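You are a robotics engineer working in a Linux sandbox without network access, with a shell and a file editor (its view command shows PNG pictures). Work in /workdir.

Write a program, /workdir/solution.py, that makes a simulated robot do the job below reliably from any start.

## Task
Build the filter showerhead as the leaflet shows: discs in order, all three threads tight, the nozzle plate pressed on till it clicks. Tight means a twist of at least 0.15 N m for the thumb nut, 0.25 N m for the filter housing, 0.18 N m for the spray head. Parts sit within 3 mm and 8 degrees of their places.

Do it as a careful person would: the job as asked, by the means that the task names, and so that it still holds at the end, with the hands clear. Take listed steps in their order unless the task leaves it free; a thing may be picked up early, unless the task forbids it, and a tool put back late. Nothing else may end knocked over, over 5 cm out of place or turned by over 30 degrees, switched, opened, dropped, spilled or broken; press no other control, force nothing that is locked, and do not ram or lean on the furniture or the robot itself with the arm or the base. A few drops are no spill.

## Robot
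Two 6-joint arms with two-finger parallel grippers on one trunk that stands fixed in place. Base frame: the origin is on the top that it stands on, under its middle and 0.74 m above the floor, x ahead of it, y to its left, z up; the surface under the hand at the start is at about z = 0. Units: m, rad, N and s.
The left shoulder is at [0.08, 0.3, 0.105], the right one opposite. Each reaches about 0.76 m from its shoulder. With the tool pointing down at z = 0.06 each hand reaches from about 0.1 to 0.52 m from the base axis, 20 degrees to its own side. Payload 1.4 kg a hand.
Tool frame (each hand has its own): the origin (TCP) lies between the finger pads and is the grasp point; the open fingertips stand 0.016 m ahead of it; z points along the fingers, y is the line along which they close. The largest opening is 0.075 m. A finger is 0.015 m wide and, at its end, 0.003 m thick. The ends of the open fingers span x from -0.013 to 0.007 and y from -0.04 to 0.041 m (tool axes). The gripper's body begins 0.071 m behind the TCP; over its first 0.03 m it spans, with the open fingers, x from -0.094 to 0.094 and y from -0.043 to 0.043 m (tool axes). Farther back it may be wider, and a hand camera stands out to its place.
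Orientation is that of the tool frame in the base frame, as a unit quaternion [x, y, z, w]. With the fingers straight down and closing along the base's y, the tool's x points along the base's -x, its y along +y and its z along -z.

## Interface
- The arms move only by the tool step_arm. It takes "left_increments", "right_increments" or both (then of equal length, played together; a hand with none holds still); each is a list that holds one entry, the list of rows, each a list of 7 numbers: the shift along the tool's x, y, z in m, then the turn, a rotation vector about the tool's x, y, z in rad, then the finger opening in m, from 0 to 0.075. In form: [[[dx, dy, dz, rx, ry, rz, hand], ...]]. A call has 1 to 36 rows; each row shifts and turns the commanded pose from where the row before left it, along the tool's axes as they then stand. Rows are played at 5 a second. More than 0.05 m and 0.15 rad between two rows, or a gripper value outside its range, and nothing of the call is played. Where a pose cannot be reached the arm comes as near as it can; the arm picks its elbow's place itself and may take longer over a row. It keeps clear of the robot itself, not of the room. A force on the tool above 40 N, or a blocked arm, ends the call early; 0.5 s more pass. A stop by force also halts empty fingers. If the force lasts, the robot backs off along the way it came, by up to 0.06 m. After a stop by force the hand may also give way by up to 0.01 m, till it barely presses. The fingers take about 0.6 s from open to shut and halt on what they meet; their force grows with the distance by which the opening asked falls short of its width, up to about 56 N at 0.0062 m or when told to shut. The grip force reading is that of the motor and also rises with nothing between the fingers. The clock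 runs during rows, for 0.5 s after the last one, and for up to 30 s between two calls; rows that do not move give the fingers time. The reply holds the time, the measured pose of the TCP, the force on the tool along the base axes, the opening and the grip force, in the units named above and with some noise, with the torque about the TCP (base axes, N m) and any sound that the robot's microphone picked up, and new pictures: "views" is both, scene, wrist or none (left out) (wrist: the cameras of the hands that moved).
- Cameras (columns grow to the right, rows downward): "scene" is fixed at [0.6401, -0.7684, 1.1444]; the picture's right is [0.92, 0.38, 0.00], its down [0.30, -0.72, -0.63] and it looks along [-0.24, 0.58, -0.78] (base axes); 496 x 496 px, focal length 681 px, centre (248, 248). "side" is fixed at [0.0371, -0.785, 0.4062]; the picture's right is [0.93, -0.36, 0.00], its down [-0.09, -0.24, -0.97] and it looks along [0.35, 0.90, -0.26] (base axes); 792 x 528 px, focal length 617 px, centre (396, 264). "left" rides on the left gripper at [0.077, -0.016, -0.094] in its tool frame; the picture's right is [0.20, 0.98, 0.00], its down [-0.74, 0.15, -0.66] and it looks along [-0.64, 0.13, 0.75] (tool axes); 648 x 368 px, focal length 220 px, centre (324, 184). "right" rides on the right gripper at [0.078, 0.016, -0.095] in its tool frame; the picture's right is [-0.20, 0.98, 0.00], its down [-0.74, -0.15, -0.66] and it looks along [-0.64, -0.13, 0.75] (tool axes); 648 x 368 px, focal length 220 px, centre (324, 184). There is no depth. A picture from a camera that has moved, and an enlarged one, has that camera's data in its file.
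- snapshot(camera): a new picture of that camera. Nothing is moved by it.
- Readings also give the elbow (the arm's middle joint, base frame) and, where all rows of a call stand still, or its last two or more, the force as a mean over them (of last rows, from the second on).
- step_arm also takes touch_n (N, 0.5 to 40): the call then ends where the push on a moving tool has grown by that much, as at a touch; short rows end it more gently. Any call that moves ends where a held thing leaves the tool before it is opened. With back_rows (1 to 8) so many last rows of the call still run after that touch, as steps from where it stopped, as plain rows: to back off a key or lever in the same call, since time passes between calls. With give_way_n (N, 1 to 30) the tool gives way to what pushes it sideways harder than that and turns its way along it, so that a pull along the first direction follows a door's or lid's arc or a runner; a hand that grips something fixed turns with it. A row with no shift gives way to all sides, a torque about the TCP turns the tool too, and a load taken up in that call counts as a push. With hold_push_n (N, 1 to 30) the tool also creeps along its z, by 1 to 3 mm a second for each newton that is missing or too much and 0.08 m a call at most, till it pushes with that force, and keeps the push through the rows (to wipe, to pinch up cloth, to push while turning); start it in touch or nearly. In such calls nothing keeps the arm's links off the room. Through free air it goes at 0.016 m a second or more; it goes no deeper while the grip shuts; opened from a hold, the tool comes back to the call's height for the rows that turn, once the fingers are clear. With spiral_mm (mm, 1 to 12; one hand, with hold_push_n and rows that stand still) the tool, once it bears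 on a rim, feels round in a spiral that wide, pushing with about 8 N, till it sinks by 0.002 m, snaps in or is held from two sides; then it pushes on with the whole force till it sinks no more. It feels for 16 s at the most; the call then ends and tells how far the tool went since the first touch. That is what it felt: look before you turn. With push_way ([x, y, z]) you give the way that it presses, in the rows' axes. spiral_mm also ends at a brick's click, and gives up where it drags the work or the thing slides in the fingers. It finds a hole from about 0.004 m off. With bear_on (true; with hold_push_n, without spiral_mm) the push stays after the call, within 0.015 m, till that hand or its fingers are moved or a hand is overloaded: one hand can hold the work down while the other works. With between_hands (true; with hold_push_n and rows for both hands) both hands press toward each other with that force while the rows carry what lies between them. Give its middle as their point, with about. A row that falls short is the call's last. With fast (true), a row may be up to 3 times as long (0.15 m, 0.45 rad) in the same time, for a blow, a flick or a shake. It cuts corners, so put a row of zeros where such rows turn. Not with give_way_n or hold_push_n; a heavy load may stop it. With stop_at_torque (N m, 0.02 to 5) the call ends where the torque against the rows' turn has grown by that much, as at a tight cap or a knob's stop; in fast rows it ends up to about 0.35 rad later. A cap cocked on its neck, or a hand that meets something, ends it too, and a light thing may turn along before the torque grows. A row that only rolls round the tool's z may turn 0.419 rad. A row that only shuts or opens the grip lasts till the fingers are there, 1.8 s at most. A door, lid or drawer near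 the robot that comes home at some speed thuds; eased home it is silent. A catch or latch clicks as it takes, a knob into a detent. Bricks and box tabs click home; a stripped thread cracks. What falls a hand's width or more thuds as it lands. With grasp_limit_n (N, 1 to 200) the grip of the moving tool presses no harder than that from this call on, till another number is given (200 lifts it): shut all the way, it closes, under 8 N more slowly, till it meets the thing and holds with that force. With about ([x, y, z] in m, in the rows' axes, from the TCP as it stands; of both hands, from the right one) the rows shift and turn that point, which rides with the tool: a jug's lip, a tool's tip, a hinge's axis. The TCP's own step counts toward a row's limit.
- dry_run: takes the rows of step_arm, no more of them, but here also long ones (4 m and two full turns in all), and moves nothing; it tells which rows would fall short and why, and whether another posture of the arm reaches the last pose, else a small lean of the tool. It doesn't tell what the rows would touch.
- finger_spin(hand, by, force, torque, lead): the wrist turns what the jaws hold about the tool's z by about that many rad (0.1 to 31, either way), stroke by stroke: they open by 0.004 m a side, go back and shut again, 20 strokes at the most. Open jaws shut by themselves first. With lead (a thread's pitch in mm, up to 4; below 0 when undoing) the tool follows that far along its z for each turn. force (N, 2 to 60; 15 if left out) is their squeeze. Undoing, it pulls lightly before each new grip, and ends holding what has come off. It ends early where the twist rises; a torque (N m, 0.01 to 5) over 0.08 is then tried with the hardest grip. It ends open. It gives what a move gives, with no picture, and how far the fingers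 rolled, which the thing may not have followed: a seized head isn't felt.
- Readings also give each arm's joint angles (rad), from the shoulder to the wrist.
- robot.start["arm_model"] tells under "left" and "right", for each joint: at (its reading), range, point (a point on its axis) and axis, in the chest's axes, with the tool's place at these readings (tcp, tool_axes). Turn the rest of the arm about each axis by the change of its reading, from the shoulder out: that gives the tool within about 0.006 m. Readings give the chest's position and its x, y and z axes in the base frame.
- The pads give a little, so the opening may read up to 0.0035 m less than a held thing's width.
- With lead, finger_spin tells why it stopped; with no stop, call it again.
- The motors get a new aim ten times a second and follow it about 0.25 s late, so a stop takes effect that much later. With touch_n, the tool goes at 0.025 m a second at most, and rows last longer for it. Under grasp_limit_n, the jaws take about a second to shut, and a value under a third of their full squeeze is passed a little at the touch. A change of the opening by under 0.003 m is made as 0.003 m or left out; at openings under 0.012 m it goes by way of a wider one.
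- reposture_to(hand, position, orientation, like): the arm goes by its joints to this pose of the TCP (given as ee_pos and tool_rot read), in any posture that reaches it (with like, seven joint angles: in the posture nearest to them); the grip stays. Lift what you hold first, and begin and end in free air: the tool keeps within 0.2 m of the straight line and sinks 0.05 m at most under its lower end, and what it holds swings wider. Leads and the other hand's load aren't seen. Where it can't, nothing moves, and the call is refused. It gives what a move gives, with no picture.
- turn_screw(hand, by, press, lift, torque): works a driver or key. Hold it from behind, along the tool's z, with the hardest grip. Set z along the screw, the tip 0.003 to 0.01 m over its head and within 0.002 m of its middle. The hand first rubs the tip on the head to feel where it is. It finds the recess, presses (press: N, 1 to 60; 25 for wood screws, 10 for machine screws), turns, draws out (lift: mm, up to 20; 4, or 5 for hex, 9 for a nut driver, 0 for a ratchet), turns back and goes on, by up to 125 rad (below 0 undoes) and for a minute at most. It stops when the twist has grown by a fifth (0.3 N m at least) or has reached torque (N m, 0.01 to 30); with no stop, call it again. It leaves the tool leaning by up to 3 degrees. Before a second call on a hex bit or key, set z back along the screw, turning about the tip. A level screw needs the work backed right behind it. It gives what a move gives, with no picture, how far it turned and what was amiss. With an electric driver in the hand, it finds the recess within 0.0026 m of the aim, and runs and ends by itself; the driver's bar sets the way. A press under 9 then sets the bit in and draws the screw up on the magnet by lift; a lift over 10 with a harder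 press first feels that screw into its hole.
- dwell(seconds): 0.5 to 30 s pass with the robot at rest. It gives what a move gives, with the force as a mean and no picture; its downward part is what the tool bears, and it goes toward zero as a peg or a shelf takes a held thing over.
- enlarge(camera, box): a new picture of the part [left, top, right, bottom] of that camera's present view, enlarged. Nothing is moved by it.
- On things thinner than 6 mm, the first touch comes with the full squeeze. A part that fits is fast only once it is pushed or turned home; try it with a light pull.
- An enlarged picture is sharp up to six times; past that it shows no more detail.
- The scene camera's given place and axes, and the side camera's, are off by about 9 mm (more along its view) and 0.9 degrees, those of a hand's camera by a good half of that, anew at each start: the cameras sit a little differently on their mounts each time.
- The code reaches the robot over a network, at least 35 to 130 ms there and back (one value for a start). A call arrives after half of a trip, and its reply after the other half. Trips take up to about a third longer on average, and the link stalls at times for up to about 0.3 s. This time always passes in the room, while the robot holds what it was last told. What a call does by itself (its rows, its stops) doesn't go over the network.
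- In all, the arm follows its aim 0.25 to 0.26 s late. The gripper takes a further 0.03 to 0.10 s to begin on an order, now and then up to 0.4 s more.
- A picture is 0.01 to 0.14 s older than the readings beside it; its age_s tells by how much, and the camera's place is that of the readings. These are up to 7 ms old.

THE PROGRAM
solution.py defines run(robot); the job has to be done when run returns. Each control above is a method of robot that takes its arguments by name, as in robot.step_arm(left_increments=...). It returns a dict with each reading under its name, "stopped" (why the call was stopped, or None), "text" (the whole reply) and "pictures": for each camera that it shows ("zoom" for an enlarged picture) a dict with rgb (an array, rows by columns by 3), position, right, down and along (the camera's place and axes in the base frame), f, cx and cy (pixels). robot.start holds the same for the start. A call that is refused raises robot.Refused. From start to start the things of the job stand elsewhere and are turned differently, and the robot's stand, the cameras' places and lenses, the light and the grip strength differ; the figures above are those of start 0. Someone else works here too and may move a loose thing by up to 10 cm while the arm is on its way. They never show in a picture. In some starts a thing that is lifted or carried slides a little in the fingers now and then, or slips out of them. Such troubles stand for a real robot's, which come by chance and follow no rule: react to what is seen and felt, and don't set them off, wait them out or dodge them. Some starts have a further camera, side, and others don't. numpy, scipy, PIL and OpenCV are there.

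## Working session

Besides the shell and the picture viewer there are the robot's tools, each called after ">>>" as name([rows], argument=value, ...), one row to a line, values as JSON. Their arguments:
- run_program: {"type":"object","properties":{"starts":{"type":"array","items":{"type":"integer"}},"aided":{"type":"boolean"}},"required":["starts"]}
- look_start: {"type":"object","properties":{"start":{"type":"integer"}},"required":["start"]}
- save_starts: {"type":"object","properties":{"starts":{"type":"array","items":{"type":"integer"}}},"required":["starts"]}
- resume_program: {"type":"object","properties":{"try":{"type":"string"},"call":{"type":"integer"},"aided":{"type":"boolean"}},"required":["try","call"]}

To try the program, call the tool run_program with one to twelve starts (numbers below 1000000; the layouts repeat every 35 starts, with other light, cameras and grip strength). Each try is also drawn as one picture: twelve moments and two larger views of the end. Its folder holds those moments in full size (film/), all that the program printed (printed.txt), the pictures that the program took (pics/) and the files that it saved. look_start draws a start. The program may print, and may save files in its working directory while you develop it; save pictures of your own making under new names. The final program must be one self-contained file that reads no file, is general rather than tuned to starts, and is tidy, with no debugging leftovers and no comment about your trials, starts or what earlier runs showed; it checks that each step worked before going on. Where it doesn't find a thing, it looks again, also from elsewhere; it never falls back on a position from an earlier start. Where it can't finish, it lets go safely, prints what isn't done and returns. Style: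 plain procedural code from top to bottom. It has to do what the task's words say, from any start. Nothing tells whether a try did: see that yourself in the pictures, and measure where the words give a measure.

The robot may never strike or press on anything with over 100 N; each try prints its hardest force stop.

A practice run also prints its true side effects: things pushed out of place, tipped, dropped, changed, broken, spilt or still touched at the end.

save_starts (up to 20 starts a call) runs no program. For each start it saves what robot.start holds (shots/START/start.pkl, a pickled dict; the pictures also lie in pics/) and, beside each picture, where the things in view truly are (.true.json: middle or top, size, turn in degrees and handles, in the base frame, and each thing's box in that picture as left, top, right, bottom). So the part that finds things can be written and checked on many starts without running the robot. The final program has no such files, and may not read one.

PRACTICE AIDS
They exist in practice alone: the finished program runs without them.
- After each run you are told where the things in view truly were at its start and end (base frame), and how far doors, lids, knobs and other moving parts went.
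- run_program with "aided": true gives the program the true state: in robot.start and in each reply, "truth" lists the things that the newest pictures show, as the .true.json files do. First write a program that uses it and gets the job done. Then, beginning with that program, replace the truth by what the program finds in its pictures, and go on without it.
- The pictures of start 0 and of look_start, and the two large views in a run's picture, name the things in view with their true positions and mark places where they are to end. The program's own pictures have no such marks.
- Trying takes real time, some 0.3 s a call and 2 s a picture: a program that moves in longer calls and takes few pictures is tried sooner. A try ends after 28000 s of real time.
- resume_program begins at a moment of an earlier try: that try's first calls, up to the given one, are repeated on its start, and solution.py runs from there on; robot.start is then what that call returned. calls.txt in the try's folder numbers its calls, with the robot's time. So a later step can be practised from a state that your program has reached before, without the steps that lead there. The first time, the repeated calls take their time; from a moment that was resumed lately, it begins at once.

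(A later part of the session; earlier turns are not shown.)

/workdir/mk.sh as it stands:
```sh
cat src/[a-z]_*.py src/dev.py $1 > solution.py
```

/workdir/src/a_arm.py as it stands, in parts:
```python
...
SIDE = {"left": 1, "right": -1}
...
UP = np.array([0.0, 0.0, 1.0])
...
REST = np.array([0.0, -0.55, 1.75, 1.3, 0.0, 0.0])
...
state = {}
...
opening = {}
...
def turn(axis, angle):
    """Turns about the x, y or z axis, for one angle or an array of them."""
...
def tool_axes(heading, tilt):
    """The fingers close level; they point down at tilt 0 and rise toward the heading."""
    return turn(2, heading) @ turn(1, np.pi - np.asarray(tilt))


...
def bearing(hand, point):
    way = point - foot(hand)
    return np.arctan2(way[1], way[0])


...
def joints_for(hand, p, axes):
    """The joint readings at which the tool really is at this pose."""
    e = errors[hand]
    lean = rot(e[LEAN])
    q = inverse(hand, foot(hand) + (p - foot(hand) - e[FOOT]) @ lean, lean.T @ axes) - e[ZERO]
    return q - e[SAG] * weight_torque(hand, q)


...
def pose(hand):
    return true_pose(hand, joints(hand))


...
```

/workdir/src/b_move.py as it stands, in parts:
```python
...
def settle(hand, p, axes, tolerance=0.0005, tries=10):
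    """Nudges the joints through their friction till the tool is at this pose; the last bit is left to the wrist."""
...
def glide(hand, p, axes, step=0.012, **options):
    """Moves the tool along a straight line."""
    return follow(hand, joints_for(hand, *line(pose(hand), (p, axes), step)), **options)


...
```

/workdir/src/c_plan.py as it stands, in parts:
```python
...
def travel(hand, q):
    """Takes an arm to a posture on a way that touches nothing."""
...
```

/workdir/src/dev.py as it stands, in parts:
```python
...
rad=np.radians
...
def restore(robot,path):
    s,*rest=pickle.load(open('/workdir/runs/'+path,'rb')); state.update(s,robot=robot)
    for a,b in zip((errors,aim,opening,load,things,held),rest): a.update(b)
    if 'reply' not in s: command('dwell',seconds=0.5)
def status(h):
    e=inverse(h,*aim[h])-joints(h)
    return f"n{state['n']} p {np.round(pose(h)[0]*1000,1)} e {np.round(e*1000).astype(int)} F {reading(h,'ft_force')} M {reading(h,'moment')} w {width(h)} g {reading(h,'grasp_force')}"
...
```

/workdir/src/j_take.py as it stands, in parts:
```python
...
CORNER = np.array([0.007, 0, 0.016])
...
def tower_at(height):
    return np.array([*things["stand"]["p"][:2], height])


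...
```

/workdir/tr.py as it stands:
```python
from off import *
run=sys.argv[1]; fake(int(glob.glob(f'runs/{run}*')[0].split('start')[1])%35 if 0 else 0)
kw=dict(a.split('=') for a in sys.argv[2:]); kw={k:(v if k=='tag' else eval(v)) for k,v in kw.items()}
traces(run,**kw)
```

```bash
cd /workdir; cat runs/041_start0/printed.txt | cut -c1-260; python tr.py 041 cols=4 scale=0.55
```

```text
nozzle plate right 0.05 [42. 90.] n 969 t 1665.2
  look nozzle plate 0.85 [-0.8  1.3  1.2] [0. 0. 1.]
  look nozzle plate 0.83 [ 0.3 -0.6 -0.1] [0. 0. 1.]
  grip n980 p [ 424.6 -158.3   18.8] e [  0   0   3 -10   7   1] F [-1.7 -0.4  0.6] M [ 0.04 -0.01  0.01] w 0.0567 g 16.1
  TRUE nozzle plate [ 425 -156   79] tilt 1 yaw -76.0 size [0.058, 0.058, 0.013]
  tower right 0.58 0.64 [ 0.6 -1.1  0.4] [ -0.8  -0.2 251.3] [0.4 0.5]
  tower left 0.34 0.64 [ 2.6 -2.7  0.4] [ -1.9   2.6 251.9] [0.5 0.9]
  off [ 0.1  0.4 -0.4] [0.7 0.7]
  down 0.244 n995 p [405.1 -53.7 261.4] e [ -2 -12  14 -13  -5  10] F [0.  0.7 1.8] M [ 0.   -0.01  0.03] w 0.0567 g 15.5 [  0.3  -0.6 243.9]
  down 0.24 n996 p [403.8 -51.7 256.6] e [ 1 -9  7 -7 -2  2] F [0.2 0.2 1.5] M [0.   0.   0.02] w 0.0567 g 15.4 [ -1.1   1.6 239. ]
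  down 0.236 n997 p [404.9 -53.4 256.1] e [-4 -6 14 -9  4 -5] F [-0.4  2.2  2.6] M [-0.04  0.06 -0.02] w 0.0567 g 15.1 [  0.2  -0.1 238.6]
  tower right 0.48 0.72 [ 0.2 -1.   0.1] [ -0.3  -0.7 238.5] [-0.4 -0.4]
  tower left 0.39 0.63 [ 2.6 -2.7  0.3] [ -2.    2.2 239.5] [-0.8  0.3]
  TRUE nozzle plate [410 -50 244] tilt 0 yaw -130.0 size [0.058, 0.058, 0.013]
  TRUE nozzle plate [410 -50 244] tilt 0 yaw -130.0 size [0.058, 0.058, 0.013]
checkpoint plate_on call 1003 t 1718.2
  tower right 0.39 0.75 [-0.  -1.1 -0.1] [  0.   -0.2 238.2] [-0.1 -0. ]
  tower left 0.36 0.66 [ 2.6 -2.7  0.4] [ -2.4   2.4 239.3] [-0.   0.3]
3 True n1010 p [403.3 -53.1 267.5] e [ 2 14 10 46  0  5] F [-0.2 -0.3  3.4] M [ 0.01  0.01 -0.03] w 0.0 g 14.2 [ -0.3   0.2 251. ] [] [(-130.0, 0.244)]
6 True n1012 p [403.2 -53.  266.5] e [  0  40  11 100   2   2] F [0.4 0.5 5.1] M [ 0.02 -0.02 -0.01] w 0.0 g 14.7 [ -0.6   0.3 249.9] [] [(-130.0, 0.244)]
9 True n1014 p [403.1 -53.8 265.1] e [  1  48  33 134   7  -6] F [0.6 0.2 8.3] M [ 0.09 -0.01  0.05] w 0.0 g 14.7 [ -0.9  -0.7 248.5] [] [(-130.0, 0.244)]
12 True n1016 p [401.  -53.4 263.1] e [  1  64  62 175  11  -5] F [ 0.3 -0.4 13.2] M [ 0.05 -0.02 -0.01] w 0.0 g 15.1 [ -3.   -0.4 246.4] [] [(-130.0, 0.244)]
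15 True n1018 p [401.6 -54.9 261.9] e [ -2  82  68 225  14   5] F [-0.2  1.6 15.3] M [ 0.01 -0.07  0.02] w 0.0 g 14.6 [ -2.5  -1.8 245.3] [] [(-130.0, 0.244)]
18 True n1020 p [400.  -53.2 259.8] e [  0  94  81 266  14   2] F [ 0.1  0.1 16.9] M [ 0.07 -0.1   0.02] w 0.0 g 14.4 [ -4.2  -0.3 243.1] [] [(-130.0, 0.244)]
  TEXT 1022 heard: snap
21 True n1022 p [401.1 -54.4 255.2] e [ -4  99  96 304  17  -3] F [ 0.5  1.2 18.5] M [ 0.07 -0.09 -0.01] w 0.0 g 14.5 [ -3.3  -1.6 238.4] ['heard: snap'] [(-130.0, 0.243)]
24 True n1024 p [401.3 -53.8 252.6] e [ -4 108 111 347  20  -1] F [ 1.   1.6 21.5] M [ 0.05 -0.1  -0.04] w 0.0 g 14.6 [ -3.2  -1.  235.8] [] [(-130.0, 0.243)]
27 True n1026 p [400.9 -53.5 251.3] e [ -5 124 119 395  22   1] F [ 1.5  1.2 23.5] M [ 0.09 -0.14  0.  ] w 0.0 g 15.5 [ -3.6  -0.8 234.5] [] [(-130.0, 0.243)]
30 True n1028 p [400.6 -53.  250.5] e [ -6 138 131 441  23   3] F [ 1.6  1.1 25.5] M [ 0.08 -0.18  0.01] w 0.0 g 14.7 [ -4.   -0.3 233.6] [] [(-130.0, 0.243)]
  pic pushed
  tower right 0.34 0.82 [ 0.  -0.5  0.1] [ -0.3  -0.2 236.9] [-0.1 -0.2]
  tower left 0.36 0.83 [ 2.4 -2.4  0.3] [ -2.2   2.2 238.3] [-0.2  0.2]
  TRUE nozzle plate [410 -50 243] tilt 0 yaw -130.0 size [0.058, 0.058, 0.013]
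11
```

View /workdir/m.png

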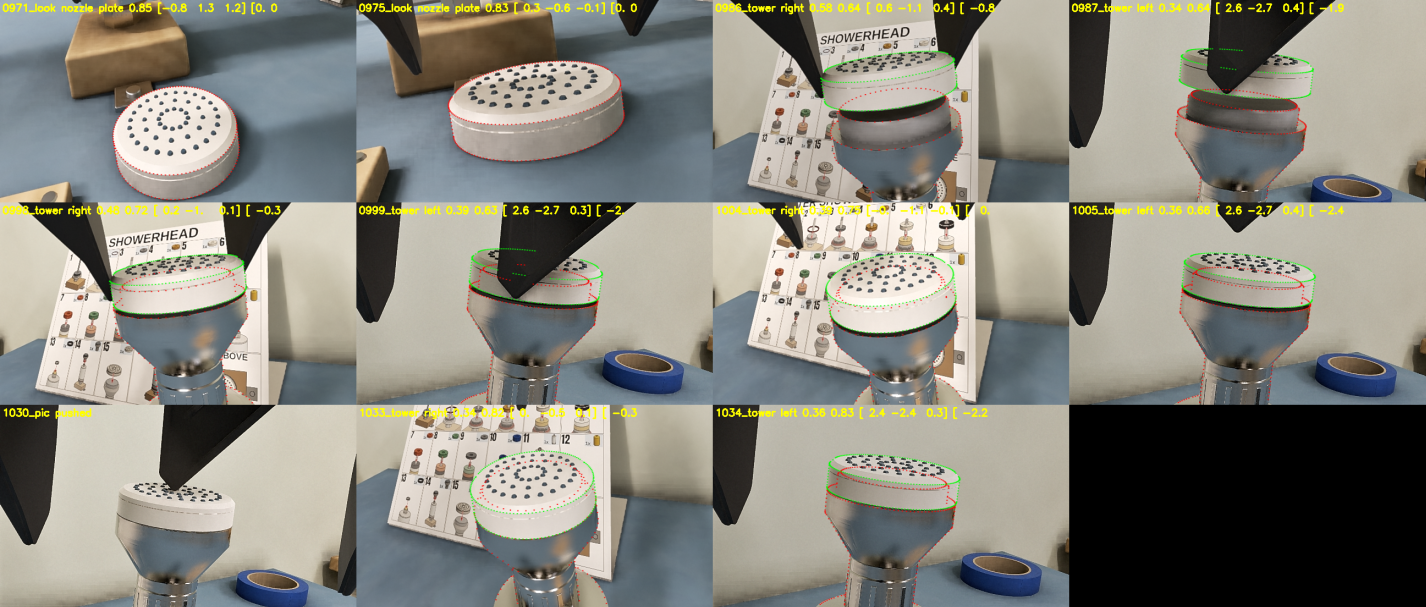

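```bash
cd /workdir
cat > e26.py <<'EOF'
def run(robot):
    restore(robot,'027_start0/ck_seal.pkl')
    for hand in SIDE:
      for tilt,dh in ((36,0),(42,35)):
        tilt=rad(tilt); heading=bearing(hand,tower_at(0))+rad(dh)
        axes=tool_axes(heading,tilt); p=tower_at(0.205)-axes@CORNER; opening[hand]=0.051
        travel(hand,joints_for(hand,p+0.01*UP,axes)); R=turn(2,bearing(hand,tower_at(0)))
        err=lambda g: np.round((pose(hand)[0]-g)@R*1000,1)
        dice=np.random.RandomState(0)
        for mode in (0,1):
          for k in range(3):
            g=p+dice.randn(3)*0.002; n=state['n']
            settle(hand,g,axes,0.0004); out=[state['n']-n,err(g)]
            for d in (0.003,0.006,0.012):
                at,ax=pose(hand)
                if mode==0: glide(hand,np.r_[at[:2],g[2]-d],ax,0.0015,rest=1)
                else:
                    t=g-d*UP; t=t+((at-t)@R[:,1])*R[:,1]; glide(hand,t,ax,0.001,rest=1)
                out.append(err(g-d*UP))
            print(hand,mode,*out,status(hand).split('e ')[1][:26])
      travel(hand,REST)
EOF
sh mk.sh "x1.py e26.py"
```

```text
(no output)
```

>>> resume_program(try="027_start0", call=128, aided=true)

```text
start 0: the program ran to its end; ended at 570 s after 240 calls; force stops 0; side effects: none; picture: runs/042_start0/film.png
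truly, at the start (base frame, m): housing seal middle [0.332, -0.222, 0.019], turned -85.0 degrees; mesh screen middle [0.548, -0.107, 0.004], turned 136.0 degrees; copper filter disc middle [0.422, 0.104, 0.007], turned -140.0 degrees; calcium filter disc middle [0.309, 0.22, 0.007], turned 124.0 degrees; carbon filter disc middle [0.504, 0.269, 0.007], turned 155.0 degrees; clay filter disc middle [0.542, 0.103, 0.007], turned 165.0 degrees; zeolite filter disc middle [0.411, 0.199, 0.007], turned 30.0 degrees; mesh screen middle [0.247, 0.054, 0.004], turned -2.0 degrees; flow limiter middle [0.33, -0.131, 0.01], turned 85.0 degrees; rubber washer middle [0.34, -0.28, 0.02], turned -90.0 degrees; thumb nut middle [0.33, 0.102, 0.007], turned -65.0 degrees; filter housing middle [0.605, -0.172, 0.029], turned 79.0 degrees; spray head middle [0.299, -0.025, 0.031], turned 76.0 degrees; nozzle plate middle [0.427, -0.155, 0.007], turned -76.0 degrees; leaflet middle [0.715, 0.176, 0.133], turned -90.0 degrees
truly, at the end (base frame, m): housing seal middle [0.41, -0.049, 0.071], turned -113.0 degrees; mesh screen middle [0.548, -0.107, 0.004], turned 136.0 degrees; copper filter disc middle [0.422, 0.104, 0.007], turned -140.0 degrees; calcium filter disc middle [0.309, 0.22, 0.007], turned 124.0 degrees; carbon filter disc middle [0.504, 0.269, 0.007], turned 155.0 degrees; clay filter disc middle [0.542, 0.103, 0.007], turned 165.0 degrees; zeolite filter disc middle [0.411, 0.199, 0.007], turned 30.0 degrees; mesh screen middle [0.247, 0.054, 0.004], turned -2.0 degrees; flow limiter middle [0.33, -0.131, 0.01], turned 85.0 degrees; rubber washer middle [0.34, -0.28, 0.02], turned -90.0 degrees; thumb nut middle [0.33, 0.102, 0.007], turned -65.0 degrees; filter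 housing middle [0.605, -0.172, 0.029], turned 79.0 degrees; spray head middle [0.299, -0.025, 0.031], turned 76.0 degrees; nozzle plate middle [0.427, -0.155, 0.007], turned -76.0 degrees
left 0 10 [0.2 0.  6. ] [ 1.8  0.4 -3.4] [ 1.7  0.4 -1. ] [ 3.   0.5 -2.8] [ -4 -16  11  -6   1   0] 
left 0 3 [ 0.3 -0.1 -0.4] [ 1.5 -0.4 -2.2] [ 2.1 -0.4 -2.2] [ 2.5 -0.5 -3.1] [ -1 -12   4  -5  -2   1] 
left 0 10 [ 0.1  0.8 -0. ] [ 0.6  0.8 -3.1] [ 1.2  0.8 -1.7] [ 2.3  0.6 -1.7] [  0 -22  27 -19   6   1] 
left 1 10 [0.7 0.7 0. ] [ 1.5  0.6 -5.2] [0.4 1.  4.7] [ 1.3  1.  -3.5] [ -1 -21  17 -12   4   1] 
left 1 7 [ 0.2 -0.3  1.3] [ 1.2  0.4 -3.2] [ 1.6  0.7 -2.4] [ 0.6  0.4 -2.9] [ -3 -12   4  -4  -4   5] 
left 1 5 [0.2 0.3 0.7] [ 1.5  0.6 -3.4] [ 1.9  0.4 -2.3] [ 1.9  1.1 -3.5] [ -3 -22  19 -11   0   4] 
left 0 10 [-0.   0.2  0.9] [ 1.2  0.1 -3.1] [ 2.2  0.2 -2.7] [ 3.3  0.4 -4. ] [ -1 -16   8  -6  -4   6] 
left 0 7 [-0.1 -0.1 -0.1] [ 0.2  0.2 -1.2] [ 0.4  0.4 -3.7] [ 0.5 -0.2 -2.7] [  1 -14   9 -10   5   1] 
left 0 10 [1.2 0.4 1.5] [ 2.1  0.8 -2.2] [ 2.6  0.5 -1.8] [ 3.3  0.5 -1.5] [  0 -18  20 -15   5   0] 
left 1 7 [0.2 0.4 0.3] [ 0.7  0.1 -2.9] [ 0.7  0.  -2.3] [ 1.3 -0.5 -3.8] [ -1 -15   5  -3   1  -1] 
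left 1 9 [ 0.3  0.6 -0.5] [ 0.7  0.5 -3.6] [-1.2  0.4 -4.4] [2.6 0.3 3. ] [0 6 1 2 6 2] F [ 1.2 -1. 
left 1 6 [-0.2  0.1 -0.8] [ 1.1 -0.3  0.3] [ 0.9 -1.1 -3.3] [ 1.6 -1.4 -1.3] [ -2 -14  12  -5  -2  -2] 
right 0 6 [ 0.3 -0.  -0.5] [0.3 0.5 1.2] [-0.4  1.1 -2.2] [-0.6  0.8 -1.1] [ 1 -8  5 -6  5  0] F [1.5
right 0 6 [0.  0.2 1. ] [ 0.6  0.7 -1. ] [ 1.4  0.9 -1. ] [ 2.1  0.7 -0.7] [ -1 -11   9  -6   2   2] 
right 0 5 [-0.1 -0.   0.1] [-0.1  0.7 -3. ] [-0.   0.4 -0.1] [ 0.3  0.3 -1.6] [  1 -11   7  -6  -1   2] 
right 1 5 [-0.1 -0.4 -0.4] [-0.3 -0.2  1.7] [-0.3  0.  -1.5] [ 0.1  0.6 -0.5] [ 1 -9  8 -7 -5  0] F [1.6
right 1 6 [-0.   0.  -0.7] [ 0.2  0.8 -1. ] [ 0.6  1.1 -1.8] [ 0.7  1.1 -1.8] [  2 -12   7  -5   4   0] 
right 1 3 [ 0.  -0.1 -0.9] [-0.2  0.1 -1.5] [-0.  -0.2 -0.9] [-0.4  0.1 -0.9] [ 2 -7  4 -5  0  0] F [0.2
right 0 1 [-0.3  0.  -0.6] [ 0.3 -0.3 -0.6] [ 0.9  0.6 -0.3] [ 0.8  0.5 -0.9] [-3 -9  8 -8 -6 -6] F [1.1
right 0 9 [ 0.3 -0.4 -1.1] [0.  0.1 1.3] [-0.  -0.2  0.3] [ 0.4 -0.1 -0.7] [  4 -13  14 -12   4  -3] 
right 0 3 [-0.1  0.1  1.1] [ 0.3 -0.1 -2.9] [ 0.9 -0.2 -0.2] [ 0.8  0.2 -1.8] [ -3 -13  10 -12  -5  -5] 
right 1 7 [ 0.4  0.1 -0.1] [ 0.9 -0.2 -0.4] [ 0.5 -0.2 -1.3] [ 0.1 -0.1 -1.1] [ -1 -13  12 -12   0  -1] 
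right 1 7 [-0.2 -0.   0.2] [-0.7 -0.1 -0.2] [-0.8  0.1 -0.7] [ 0.2  0.5 -1.8] [ 2 -7  0  0  3  3] F [0.6
right 1 10 [-0.3  0.8  0.1] [0.3 1.  1.9] [-0.2  1.3 -1.7] [ 0.1  1.5 -2.6] [ 2 -8 -2  1 -4  0] F [1.2
```

```bash
cd /workdir; cat runs/042_start0/printed.txt | cut -c1-260
```

```text
left 0 10 [0.2 0.  6. ] [ 1.8  0.4 -3.4] [ 1.7  0.4 -1. ] [ 3.   0.5 -2.8] [ -4 -16  11  -6   1   0] 
left 0 3 [ 0.3 -0.1 -0.4] [ 1.5 -0.4 -2.2] [ 2.1 -0.4 -2.2] [ 2.5 -0.5 -3.1] [ -1 -12   4  -5  -2   1] 
left 0 10 [ 0.1  0.8 -0. ] [ 0.6  0.8 -3.1] [ 1.2  0.8 -1.7] [ 2.3  0.6 -1.7] [  0 -22  27 -19   6   1] 
left 1 10 [0.7 0.7 0. ] [ 1.5  0.6 -5.2] [0.4 1.  4.7] [ 1.3  1.  -3.5] [ -1 -21  17 -12   4   1] 
left 1 7 [ 0.2 -0.3  1.3] [ 1.2  0.4 -3.2] [ 1.6  0.7 -2.4] [ 0.6  0.4 -2.9] [ -3 -12   4  -4  -4   5] 
left 1 5 [0.2 0.3 0.7] [ 1.5  0.6 -3.4] [ 1.9  0.4 -2.3] [ 1.9  1.1 -3.5] [ -3 -22  19 -11   0   4] 
left 0 10 [-0.   0.2  0.9] [ 1.2  0.1 -3.1] [ 2.2  0.2 -2.7] [ 3.3  0.4 -4. ] [ -1 -16   8  -6  -4   6] 
left 0 7 [-0.1 -0.1 -0.1] [ 0.2  0.2 -1.2] [ 0.4  0.4 -3.7] [ 0.5 -0.2 -2.7] [  1 -14   9 -10   5   1] 
left 0 10 [1.2 0.4 1.5] [ 2.1  0.8 -2.2] [ 2.6  0.5 -1.8] [ 3.3  0.5 -1.5] [  0 -18  20 -15   5   0] 
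left 1 7 [0.2 0.4 0.3] [ 0.7  0.1 -2.9] [ 0.7  0.  -2.3] [ 1.3 -0.5 -3.8] [ -1 -15   5  -3   1  -1] 
left 1 9 [ 0.3  0.6 -0.5] [ 0.7  0.5 -3.6] [-1.2  0.4 -4.4] [2.6 0.3 3. ] [0 6 1 2 6 2] F [ 1.2 -1. 
left 1 6 [-0.2  0.1 -0.8] [ 1.1 -0.3  0.3] [ 0.9 -1.1 -3.3] [ 1.6 -1.4 -1.3] [ -2 -14  12  -5  -2  -2] 
right 0 6 [ 0.3 -0.  -0.5] [0.3 0.5 1.2] [-0.4  1.1 -2.2] [-0.6  0.8 -1.1] [ 1 -8  5 -6  5  0] F [1.5
right 0 6 [0.  0.2 1. ] [ 0.6  0.7 -1. ] [ 1.4  0.9 -1. ] [ 2.1  0.7 -0.7] [ -1 -11   9  -6   2   2] 
right 0 5 [-0.1 -0.   0.1] [-0.1  0.7 -3. ] [-0.   0.4 -0.1] [ 0.3  0.3 -1.6] [  1 -11   7  -6  -1   2] 
right 1 5 [-0.1 -0.4 -0.4] [-0.3 -0.2  1.7] [-0.3  0.  -1.5] [ 0.1  0.6 -0.5] [ 1 -9  8 -7 -5  0] F [1.6
right 1 6 [-0.   0.  -0.7] [ 0.2  0.8 -1. ] [ 0.6  1.1 -1.8] [ 0.7  1.1 -1.8] [  2 -12   7  -5   4   0] 
right 1 3 [ 0.  -0.1 -0.9] [-0.2  0.1 -1.5] [-0.  -0.2 -0.9] [-0.4  0.1 -0.9] [ 2 -7  4 -5  0  0] F [0.2
right 0 1 [-0.3  0.  -0.6] [ 0.3 -0.3 -0.6] [ 0.9  0.6 -0.3] [ 0.8  0.5 -0.9] [-3 -9  8 -8 -6 -6] F [1.1
right 0 9 [ 0.3 -0.4 -1.1] [0.  0.1 1.3] [-0.  -0.2  0.3] [ 0.4 -0.1 -0.7] [  4 -13  14 -12   4  -3] 
right 0 3 [-0.1  0.1  1.1] [ 0.3 -0.1 -2.9] [ 0.9 -0.2 -0.2] [ 0.8  0.2 -1.8] [ -3 -13  10 -12  -5  -5] 
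right 1 7 [ 0.4  0.1 -0.1] [ 0.9 -0.2 -0.4] [ 0.5 -0.2 -1.3] [ 0.1 -0.1 -1.1] [ -1 -13  12 -12   0  -1] 
right 1 7 [-0.2 -0.   0.2] [-0.7 -0.1 -0.2] [-0.8  0.1 -0.7] [ 0.2  0.5 -1.8] [ 2 -7  0  0  3  3] F [0.6
right 1 10 [-0.3  0.8  0.1] [0.3 1.  1.9] [-0.2  1.3 -1.7] [ 0.1  1.5 -2.6] [ 2 -8 -2  1 -4  0] F [1.2
```

```bash
cd /workdir && ls && wc -l src/*.py x1.py e25.py && cat mk.sh && cat src/a_arm.py src/b_move.py
```

```text
T0.pkl
V13.pkl
W.pkl
a.txt
a1.py
a2.py
a3.py
a4.py
a5.py
a6.py
a7.py
a8.py
a9.py
all0.pkl
b.txt
cal1.py
cal2.py
cal3.py
cal4.py
e1.py
e10.py
e11.py
e12.py
e13.py
e14.py
e15.py
e16.py
e17.py
e18.py
e19.py
e2.py
e20.py
e21.py
e22.py
e23.py
e24.py
e25.py
e26.py
e3.py
e4.py
e5.py
e6.py
e7.py
e8.py
e9.py
err0.pkl
err13.pkl
err20.pkl
err8.pkl
explib.py
fine0.pkl
fine12.pkl
fine13.pkl
fine16.pkl
fine20.pkl
fine24.pkl
fine29.pkl
fine3.pkl
fine30.pkl
fine33.pkl
fine6.pkl
fine8.pkl
geo1.py
id0.pkl
id0b.pkl
id12.pkl
id13.pkl
id16.pkl
id20.pkl
id24.pkl
id29.pkl
id3.pkl
id30.pkl
id33.pkl
id6.pkl
id8.pkl
kin.py
lib0.py
m.png
mk.sh
off.py
pics
plan.py
rough.pkl
runs
shots
solution.py
src
start0
sub.py
t.py
tf.py
tools.py
tr.py
vis.py
x0.py
x1.py
  183 src/a_arm.py
   93 src/b_move.py
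  131 src/c_plan.py
   63 src/d_see.py
   44 src/dev.py
  120 src/e_match.py
   82 src/f_colour.py
  122 src/g_calib.py
   91 src/h_find.py
  166 src/i_parts.py
  211 src/j_take.py
   65 src/k_fit.py
   99 x1.py
   22 e25.py
 1492 total
cat src/[a-z]_*.py src/dev.py $1 > solution.py
import cv2
import numpy as np
from scipy.optimize import least_squares
from scipy.spatial.distance import cdist
from scipy.spatial.transform import Rotation

SIDE = {"left": 1, "right": -1}
OTHER = {"left": "right", "right": "left"}
UP = np.array([0.0, 0.0, 1.0])
WIDE = 0.075

# The six joints of an arm: their ranges, their stiffness, the lag that friction gives them, and a raised resting posture.
LOW = np.array([-2.583, -0.9, 0.7, -1.536, -1.536, -2.059])
HIGH = np.array([3.019, 2.059, 3.054, 1.536, 1.536, 2.059])
STIFF = np.array([80, 80, 80, 10, 10, 10])
LAG = np.array([0.004, 0.009, 0.010, 0.009, 0.006, 0.007])
REST = np.array([0.0, -0.55, 1.75, 1.3, 0.0, 0.0])
AXES = (2, 1, 1, 1, 0, 2)
LINKS = np.array([[0.02, 0, 0], [0, 0, 0.264], [-0.06, 0, 0.245], [0, 0, 0.074], [0, 0, 0], [0.044, 0, 0.1663]])
MAST = np.array([(0, 0, 0.01, 0.055)] + [(-0.3 * max(z - 0.1, 0), 0, z, 0.04) for z in np.arange(0.06, 0.7, 0.04)])

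# What makes an arm differ from its readings: joint zeros, joint sag per N m, shift and turn of its foot,
# shift and turn of its camera. The usual value and the spread of each.
ZERO, SAG, FOOT, LEAN, MOUNT, SKEW = slice(0, 6), slice(6, 12), slice(12, 15), slice(15, 18), slice(18, 21), slice(21, 24)
USUAL = np.r_[np.zeros(6), 0, 0.001, 0.002, 0.008, 0.027, 0, 0, 0, 0.008, 0, -0.008, 0, np.zeros(6)]
SPREAD = np.r_[0.015, 0.02, 0.02, 0.06, 0.035, 0.035, 1e-6, 0.0005, 0.001, 0.003, 0.008, 1e-6,
               [0.015] * 3, [0.009] * 3, [0.007] * 3, [0.008] * 3]

state = {}
errors = {}
aim = {}
opening = {}
load = {}
things = {}
held = {}


class Trouble(Exception):
    """A step that did not work."""


# ---------------------------------------------------------------- geometry

def norm(v):
    return np.linalg.norm(v, axis=-1)


def unit(v):
    return v / (norm(v)[..., None] + 1e-12)


def rot(vector):
    return Rotation.from_rotvec(vector).as_matrix()


def rotvec(matrix):
    return Rotation.from_matrix(matrix).as_rotvec()


def turn(axis, angle):
    """Turns about the x, y or z axis, for one angle or an array of them."""
    angle = np.asarray(angle, float)
    matrix = np.zeros(angle.shape + (3, 3))
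    i, j = (axis + 1) % 3, (axis + 2) % 3
    matrix[..., axis, axis] = 1
    matrix[..., i, i] = matrix[..., j, j] = np.cos(angle)
    matrix[..., j, i] = np.sin(angle)
    matrix[..., i, j] = -np.sin(angle)
    return matrix


def apply(matrix, vector):
    return (matrix @ np.asarray(vector)[..., None])[..., 0]


def tool_axes(heading, tilt):
    """The fingers close level; they point down at tilt 0 and rise toward the heading."""
    return turn(2, heading) @ turn(1, np.pi - np.asarray(tilt))


def foot(hand):
    return np.array([0.06, 0.3 * SIDE[hand], 0.105])


def bearing(hand, point):
    way = point - foot(hand)
    return np.arctan2(way[1], way[0])


# ---------------------------------------------------------------- the arms

def chain(hand, q):
    """The places of the joints followed by the TCP, and the axes of each link."""
    points, frames = [np.broadcast_to(foot(hand), q.shape[:-1] + (3,))], [np.eye(3)]
    for j in range(6):
        frames.append(frames[-1] @ turn(AXES[j], q[..., j]))
        points.append(points[-1] + frames[-1] @ LINKS[j])
    return points, frames[1:]


def forward(hand, q):
    points, frames = chain(hand, q)
    return points[6], frames[5]


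def jacobian(hand, q):
    """How the TCP shifts and the tool turns with each joint, one row a joint."""
    points, frames = chain(hand, q)
    axes = np.array([frames[j][:, AXES[j]] for j in range(6)])
    return np.c_[np.cross(axes, points[6] - np.array(points[:6])), axes]


def inverse(hand, p, axes):
    """Joint angles for tool poses; the elbow comes out straight where they are too far."""
    wrist = p - axes @ LINKS[5] - foot(hand)
    swing = np.arctan2(wrist[..., 1], wrist[..., 0])
    local = turn(2, -swing) @ axes
    pitch = (np.arctan2(local[..., 0, 2], local[..., 2, 2]) + 1) % (2 * np.pi) - 1
    out = norm(wrist[..., :2]) - 0.02 - 0.074 * np.sin(pitch)
    up = wrist[..., 2] - 0.074 * np.cos(pitch)
    a, b = 0.264, norm(LINKS[2])
    bend = np.arccos(np.clip((out ** 2 + up ** 2 - a * a - b * b) / (2 * a * b), -1, 1))
    shoulder = np.arctan2(out, up) - np.arctan2(b * np.sin(bend), a + b * np.cos(bend))
    elbow = bend + np.arctan2(0.06, 0.245)
    return np.stack([swing, shoulder, elbow, pitch - shoulder - elbow, -np.arcsin(np.clip(local[..., 1, 2], -1, 1)),
                     np.arctan2(local[..., 1, 0], local[..., 1, 1])], -1)


def weight_torque(hand, q):
    """The torque that the arm's own weight puts on each joint."""
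    points, frames = chain(hand, q)
    masses = [(1, 1.47, (points[1] + points[2]) / 2), (2, 0.98, (points[2] + points[3]) / 2),
              (3, 0.47, (points[3] + points[4]) / 2), (5, 0.9, points[4] + 0.053 * frames[5][..., 2])]
    torque = np.zeros(q.shape)
    for j in range(1, 5):
        lever = sum(mass * (middle - points[j]) for link, mass, middle in masses if link >= j)
        axis = frames[j][..., AXES[j]]
        torque[..., j] = 9.81 * (lever[..., 0] * axis[..., 1] - lever[..., 1] * axis[..., 0])
    return torque


def true_joints(hand, q, e):
    return q + e[ZERO] + e[SAG] * weight_torque(hand, q)


def true_pose(hand, q, e=None):
    """Where the tool really is at these joint readings."""
    e = errors[hand] if e is None else e
    p, axes = forward(hand, true_joints(hand, q, e))
    lean = rot(e[LEAN])
    return foot(hand) + e[FOOT] + (p - foot(hand)) @ lean.T, lean @ axes


def joints_for(hand, p, axes):
    """The joint readings at which the tool really is at this pose."""
    e = errors[hand]
    lean = rot(e[LEAN])
    q = inverse(hand, foot(hand) + (p - foot(hand) - e[FOOT]) @ lean, lean.T @ axes) - e[ZERO]
    return q - e[SAG] * weight_torque(hand, q)


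def slack(q):
    """How far the joints are from the ends of their ranges."""
    return np.minimum(q - LOW, HIGH - q).min(-1)


def reading(hand, name):
    return np.array(state["reply"][f"{hand}_{name}"])


def joints(hand):
    j, s = reading(hand, "joint angles"), SIDE[hand]
    q = np.array([-s * j[0], j[1], j[3], j[4], -s * (j[5] - np.pi / 2), -s * j[6]])
    fine = inverse(hand, reading(hand, "ee_pos"), forward(hand, q)[1])
    return fine if np.abs(fine - q).max() < 0.01 else q


def pose(hand):
    return true_pose(hand, joints(hand))


def width(hand):
    return float(reading(hand, "gripper_width"))


# ---------------------------------------------------------------- moving

def command(name, **arguments):
    reply = getattr(state["robot"], name)(**arguments)
    if "left_ee_pos" in reply:
        state["reply"] = reply
    return reply


def rows_to(hand, p, axes, least=1):
    """Rows that take the commanded pose to this one, rounded as the robot rounds them."""
    p0, axes0 = aim[hand]
    count = max(least, int(norm(p - p0) / 0.048) + 1, int(norm(rotvec(axes0.T @ axes)) / 0.145) + 1)
    rows = []
    for left in range(count, 0, -1):
        shift, spin = np.round((p - p0) @ axes0 / left, 4), np.round(rotvec(axes0.T @ axes) / left, 4)
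        p0, axes0 = p0 + axes0 @ shift, axes0 @ rot(spin)
        rows.append([*shift.tolist(), *spin.tolist(), opening[hand]])
    aim[hand] = p0, axes0
    return rows


def still(hand, count):
    return [[0.0] * 6 + [opening[hand]]] * count


def rebase(hand):
    """Makes the commanded pose the measured one, so that it is known again."""
    aim[hand] = forward(hand, joints(hand))
    try:
        command("reposture_to", hand=hand, position=reading(hand, "ee_pos").tolist(),
                orientation=reading(hand, "tool_rot").tolist(), like=reading(hand, "joint angles").tolist())
    except state["robot"].Refused:
        pass


def send(hand, rows, **options):
    """Plays rows and tells whether they ran to their end."""
    for first in range(0, len(rows), 36):
        reply = command("step_arm", **{f"{hand}_increments": [rows[first:first + 36]]}, **options)
        if reply["stopped"] or "out of reach" in reply["text"] or "commanded pose" in reply["text"]:
            for each in SIDE:
                rebase(each)
            return False
    return True


def follow(hand, path, rest=0, push=0.0, **options):
    """Goes through these joint readings, one row each, leading every joint by its lag and bearing down with a push in N."""
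    path = np.vstack([joints(hand), path])
    lead, rows = inverse(hand, *aim[hand]) - path[0], []
    for before, q, force in zip(path, path[1:], np.broadcast_to(push, len(path) - 1)):
        lead = np.clip(lead + 4 * (q - before), -LAG, LAG)
        rows += rows_to(hand, *forward(hand, q + lead - force * jacobian(hand, q)[:, 2] / STIFF))
    return send(hand, rows + still(hand, rest), **options)


def settle(hand, p, axes, tolerance=0.0005, tries=10):
    """Nudges the joints through their friction till the tool is at this pose; the last bit is left to the wrist."""
    goal, weights = joints_for(hand, p, axes), np.array([1, 1, 0.4])
    for count in range(tries):
        q, (at, turned) = joints(hand), pose(hand)
        off, askew, allowed = (p - at) * weights, norm(rotvec(turned.T @ axes)), tolerance * (1 + count / tries)
        if norm(off) < allowed and askew < 0.02:
            return True
        wrist = jacobian(hand, q)[3:5, :3] * weights
        trim = np.linalg.lstsq(wrist.T, off, rcond=None)[0]
        miss = np.r_[0, 0, 0, trim, 0] if norm(off - trim @ wrist) < 0.8 * allowed and askew + norm(trim) < 0.02 else goal - q
        way = np.sign(miss) * (abs(miss) > 0.0007)
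        lead = way * (np.maximum(way * (inverse(hand, *aim[hand]) - q), 0.7 * LAG) + abs(miss))
        if not send(hand, rows_to(hand, *forward(hand, q + np.clip(lead, -0.04, 0.04)), 3) + still(hand, 1)):
            break
    return False


def line(start, end, step):
    """Tool poses at even steps along a straight line."""
    spin = rotvec(start[1].T @ end[1])
    count = int(max(norm(end[0] - start[0]) / step, norm(spin) / (5 * step))) + 1
    part = np.arange(1, count + 1)[:, None] / count
    return start[0] + part * (end[0] - start[0]), start[1] @ rot(part * spin)


def glide(hand, p, axes, step=0.012, **options):
    """Moves the tool along a straight line."""
    return follow(hand, joints_for(hand, *line(pose(hand), (p, axes), step)), **options)


def fingers(hand, to, force=None):
    opening[hand] = round(float(np.clip(to, 0, WIDE)), 4)
    send(hand, still(hand, 2), **({"grasp_limit_n": force} if force else {}))
```

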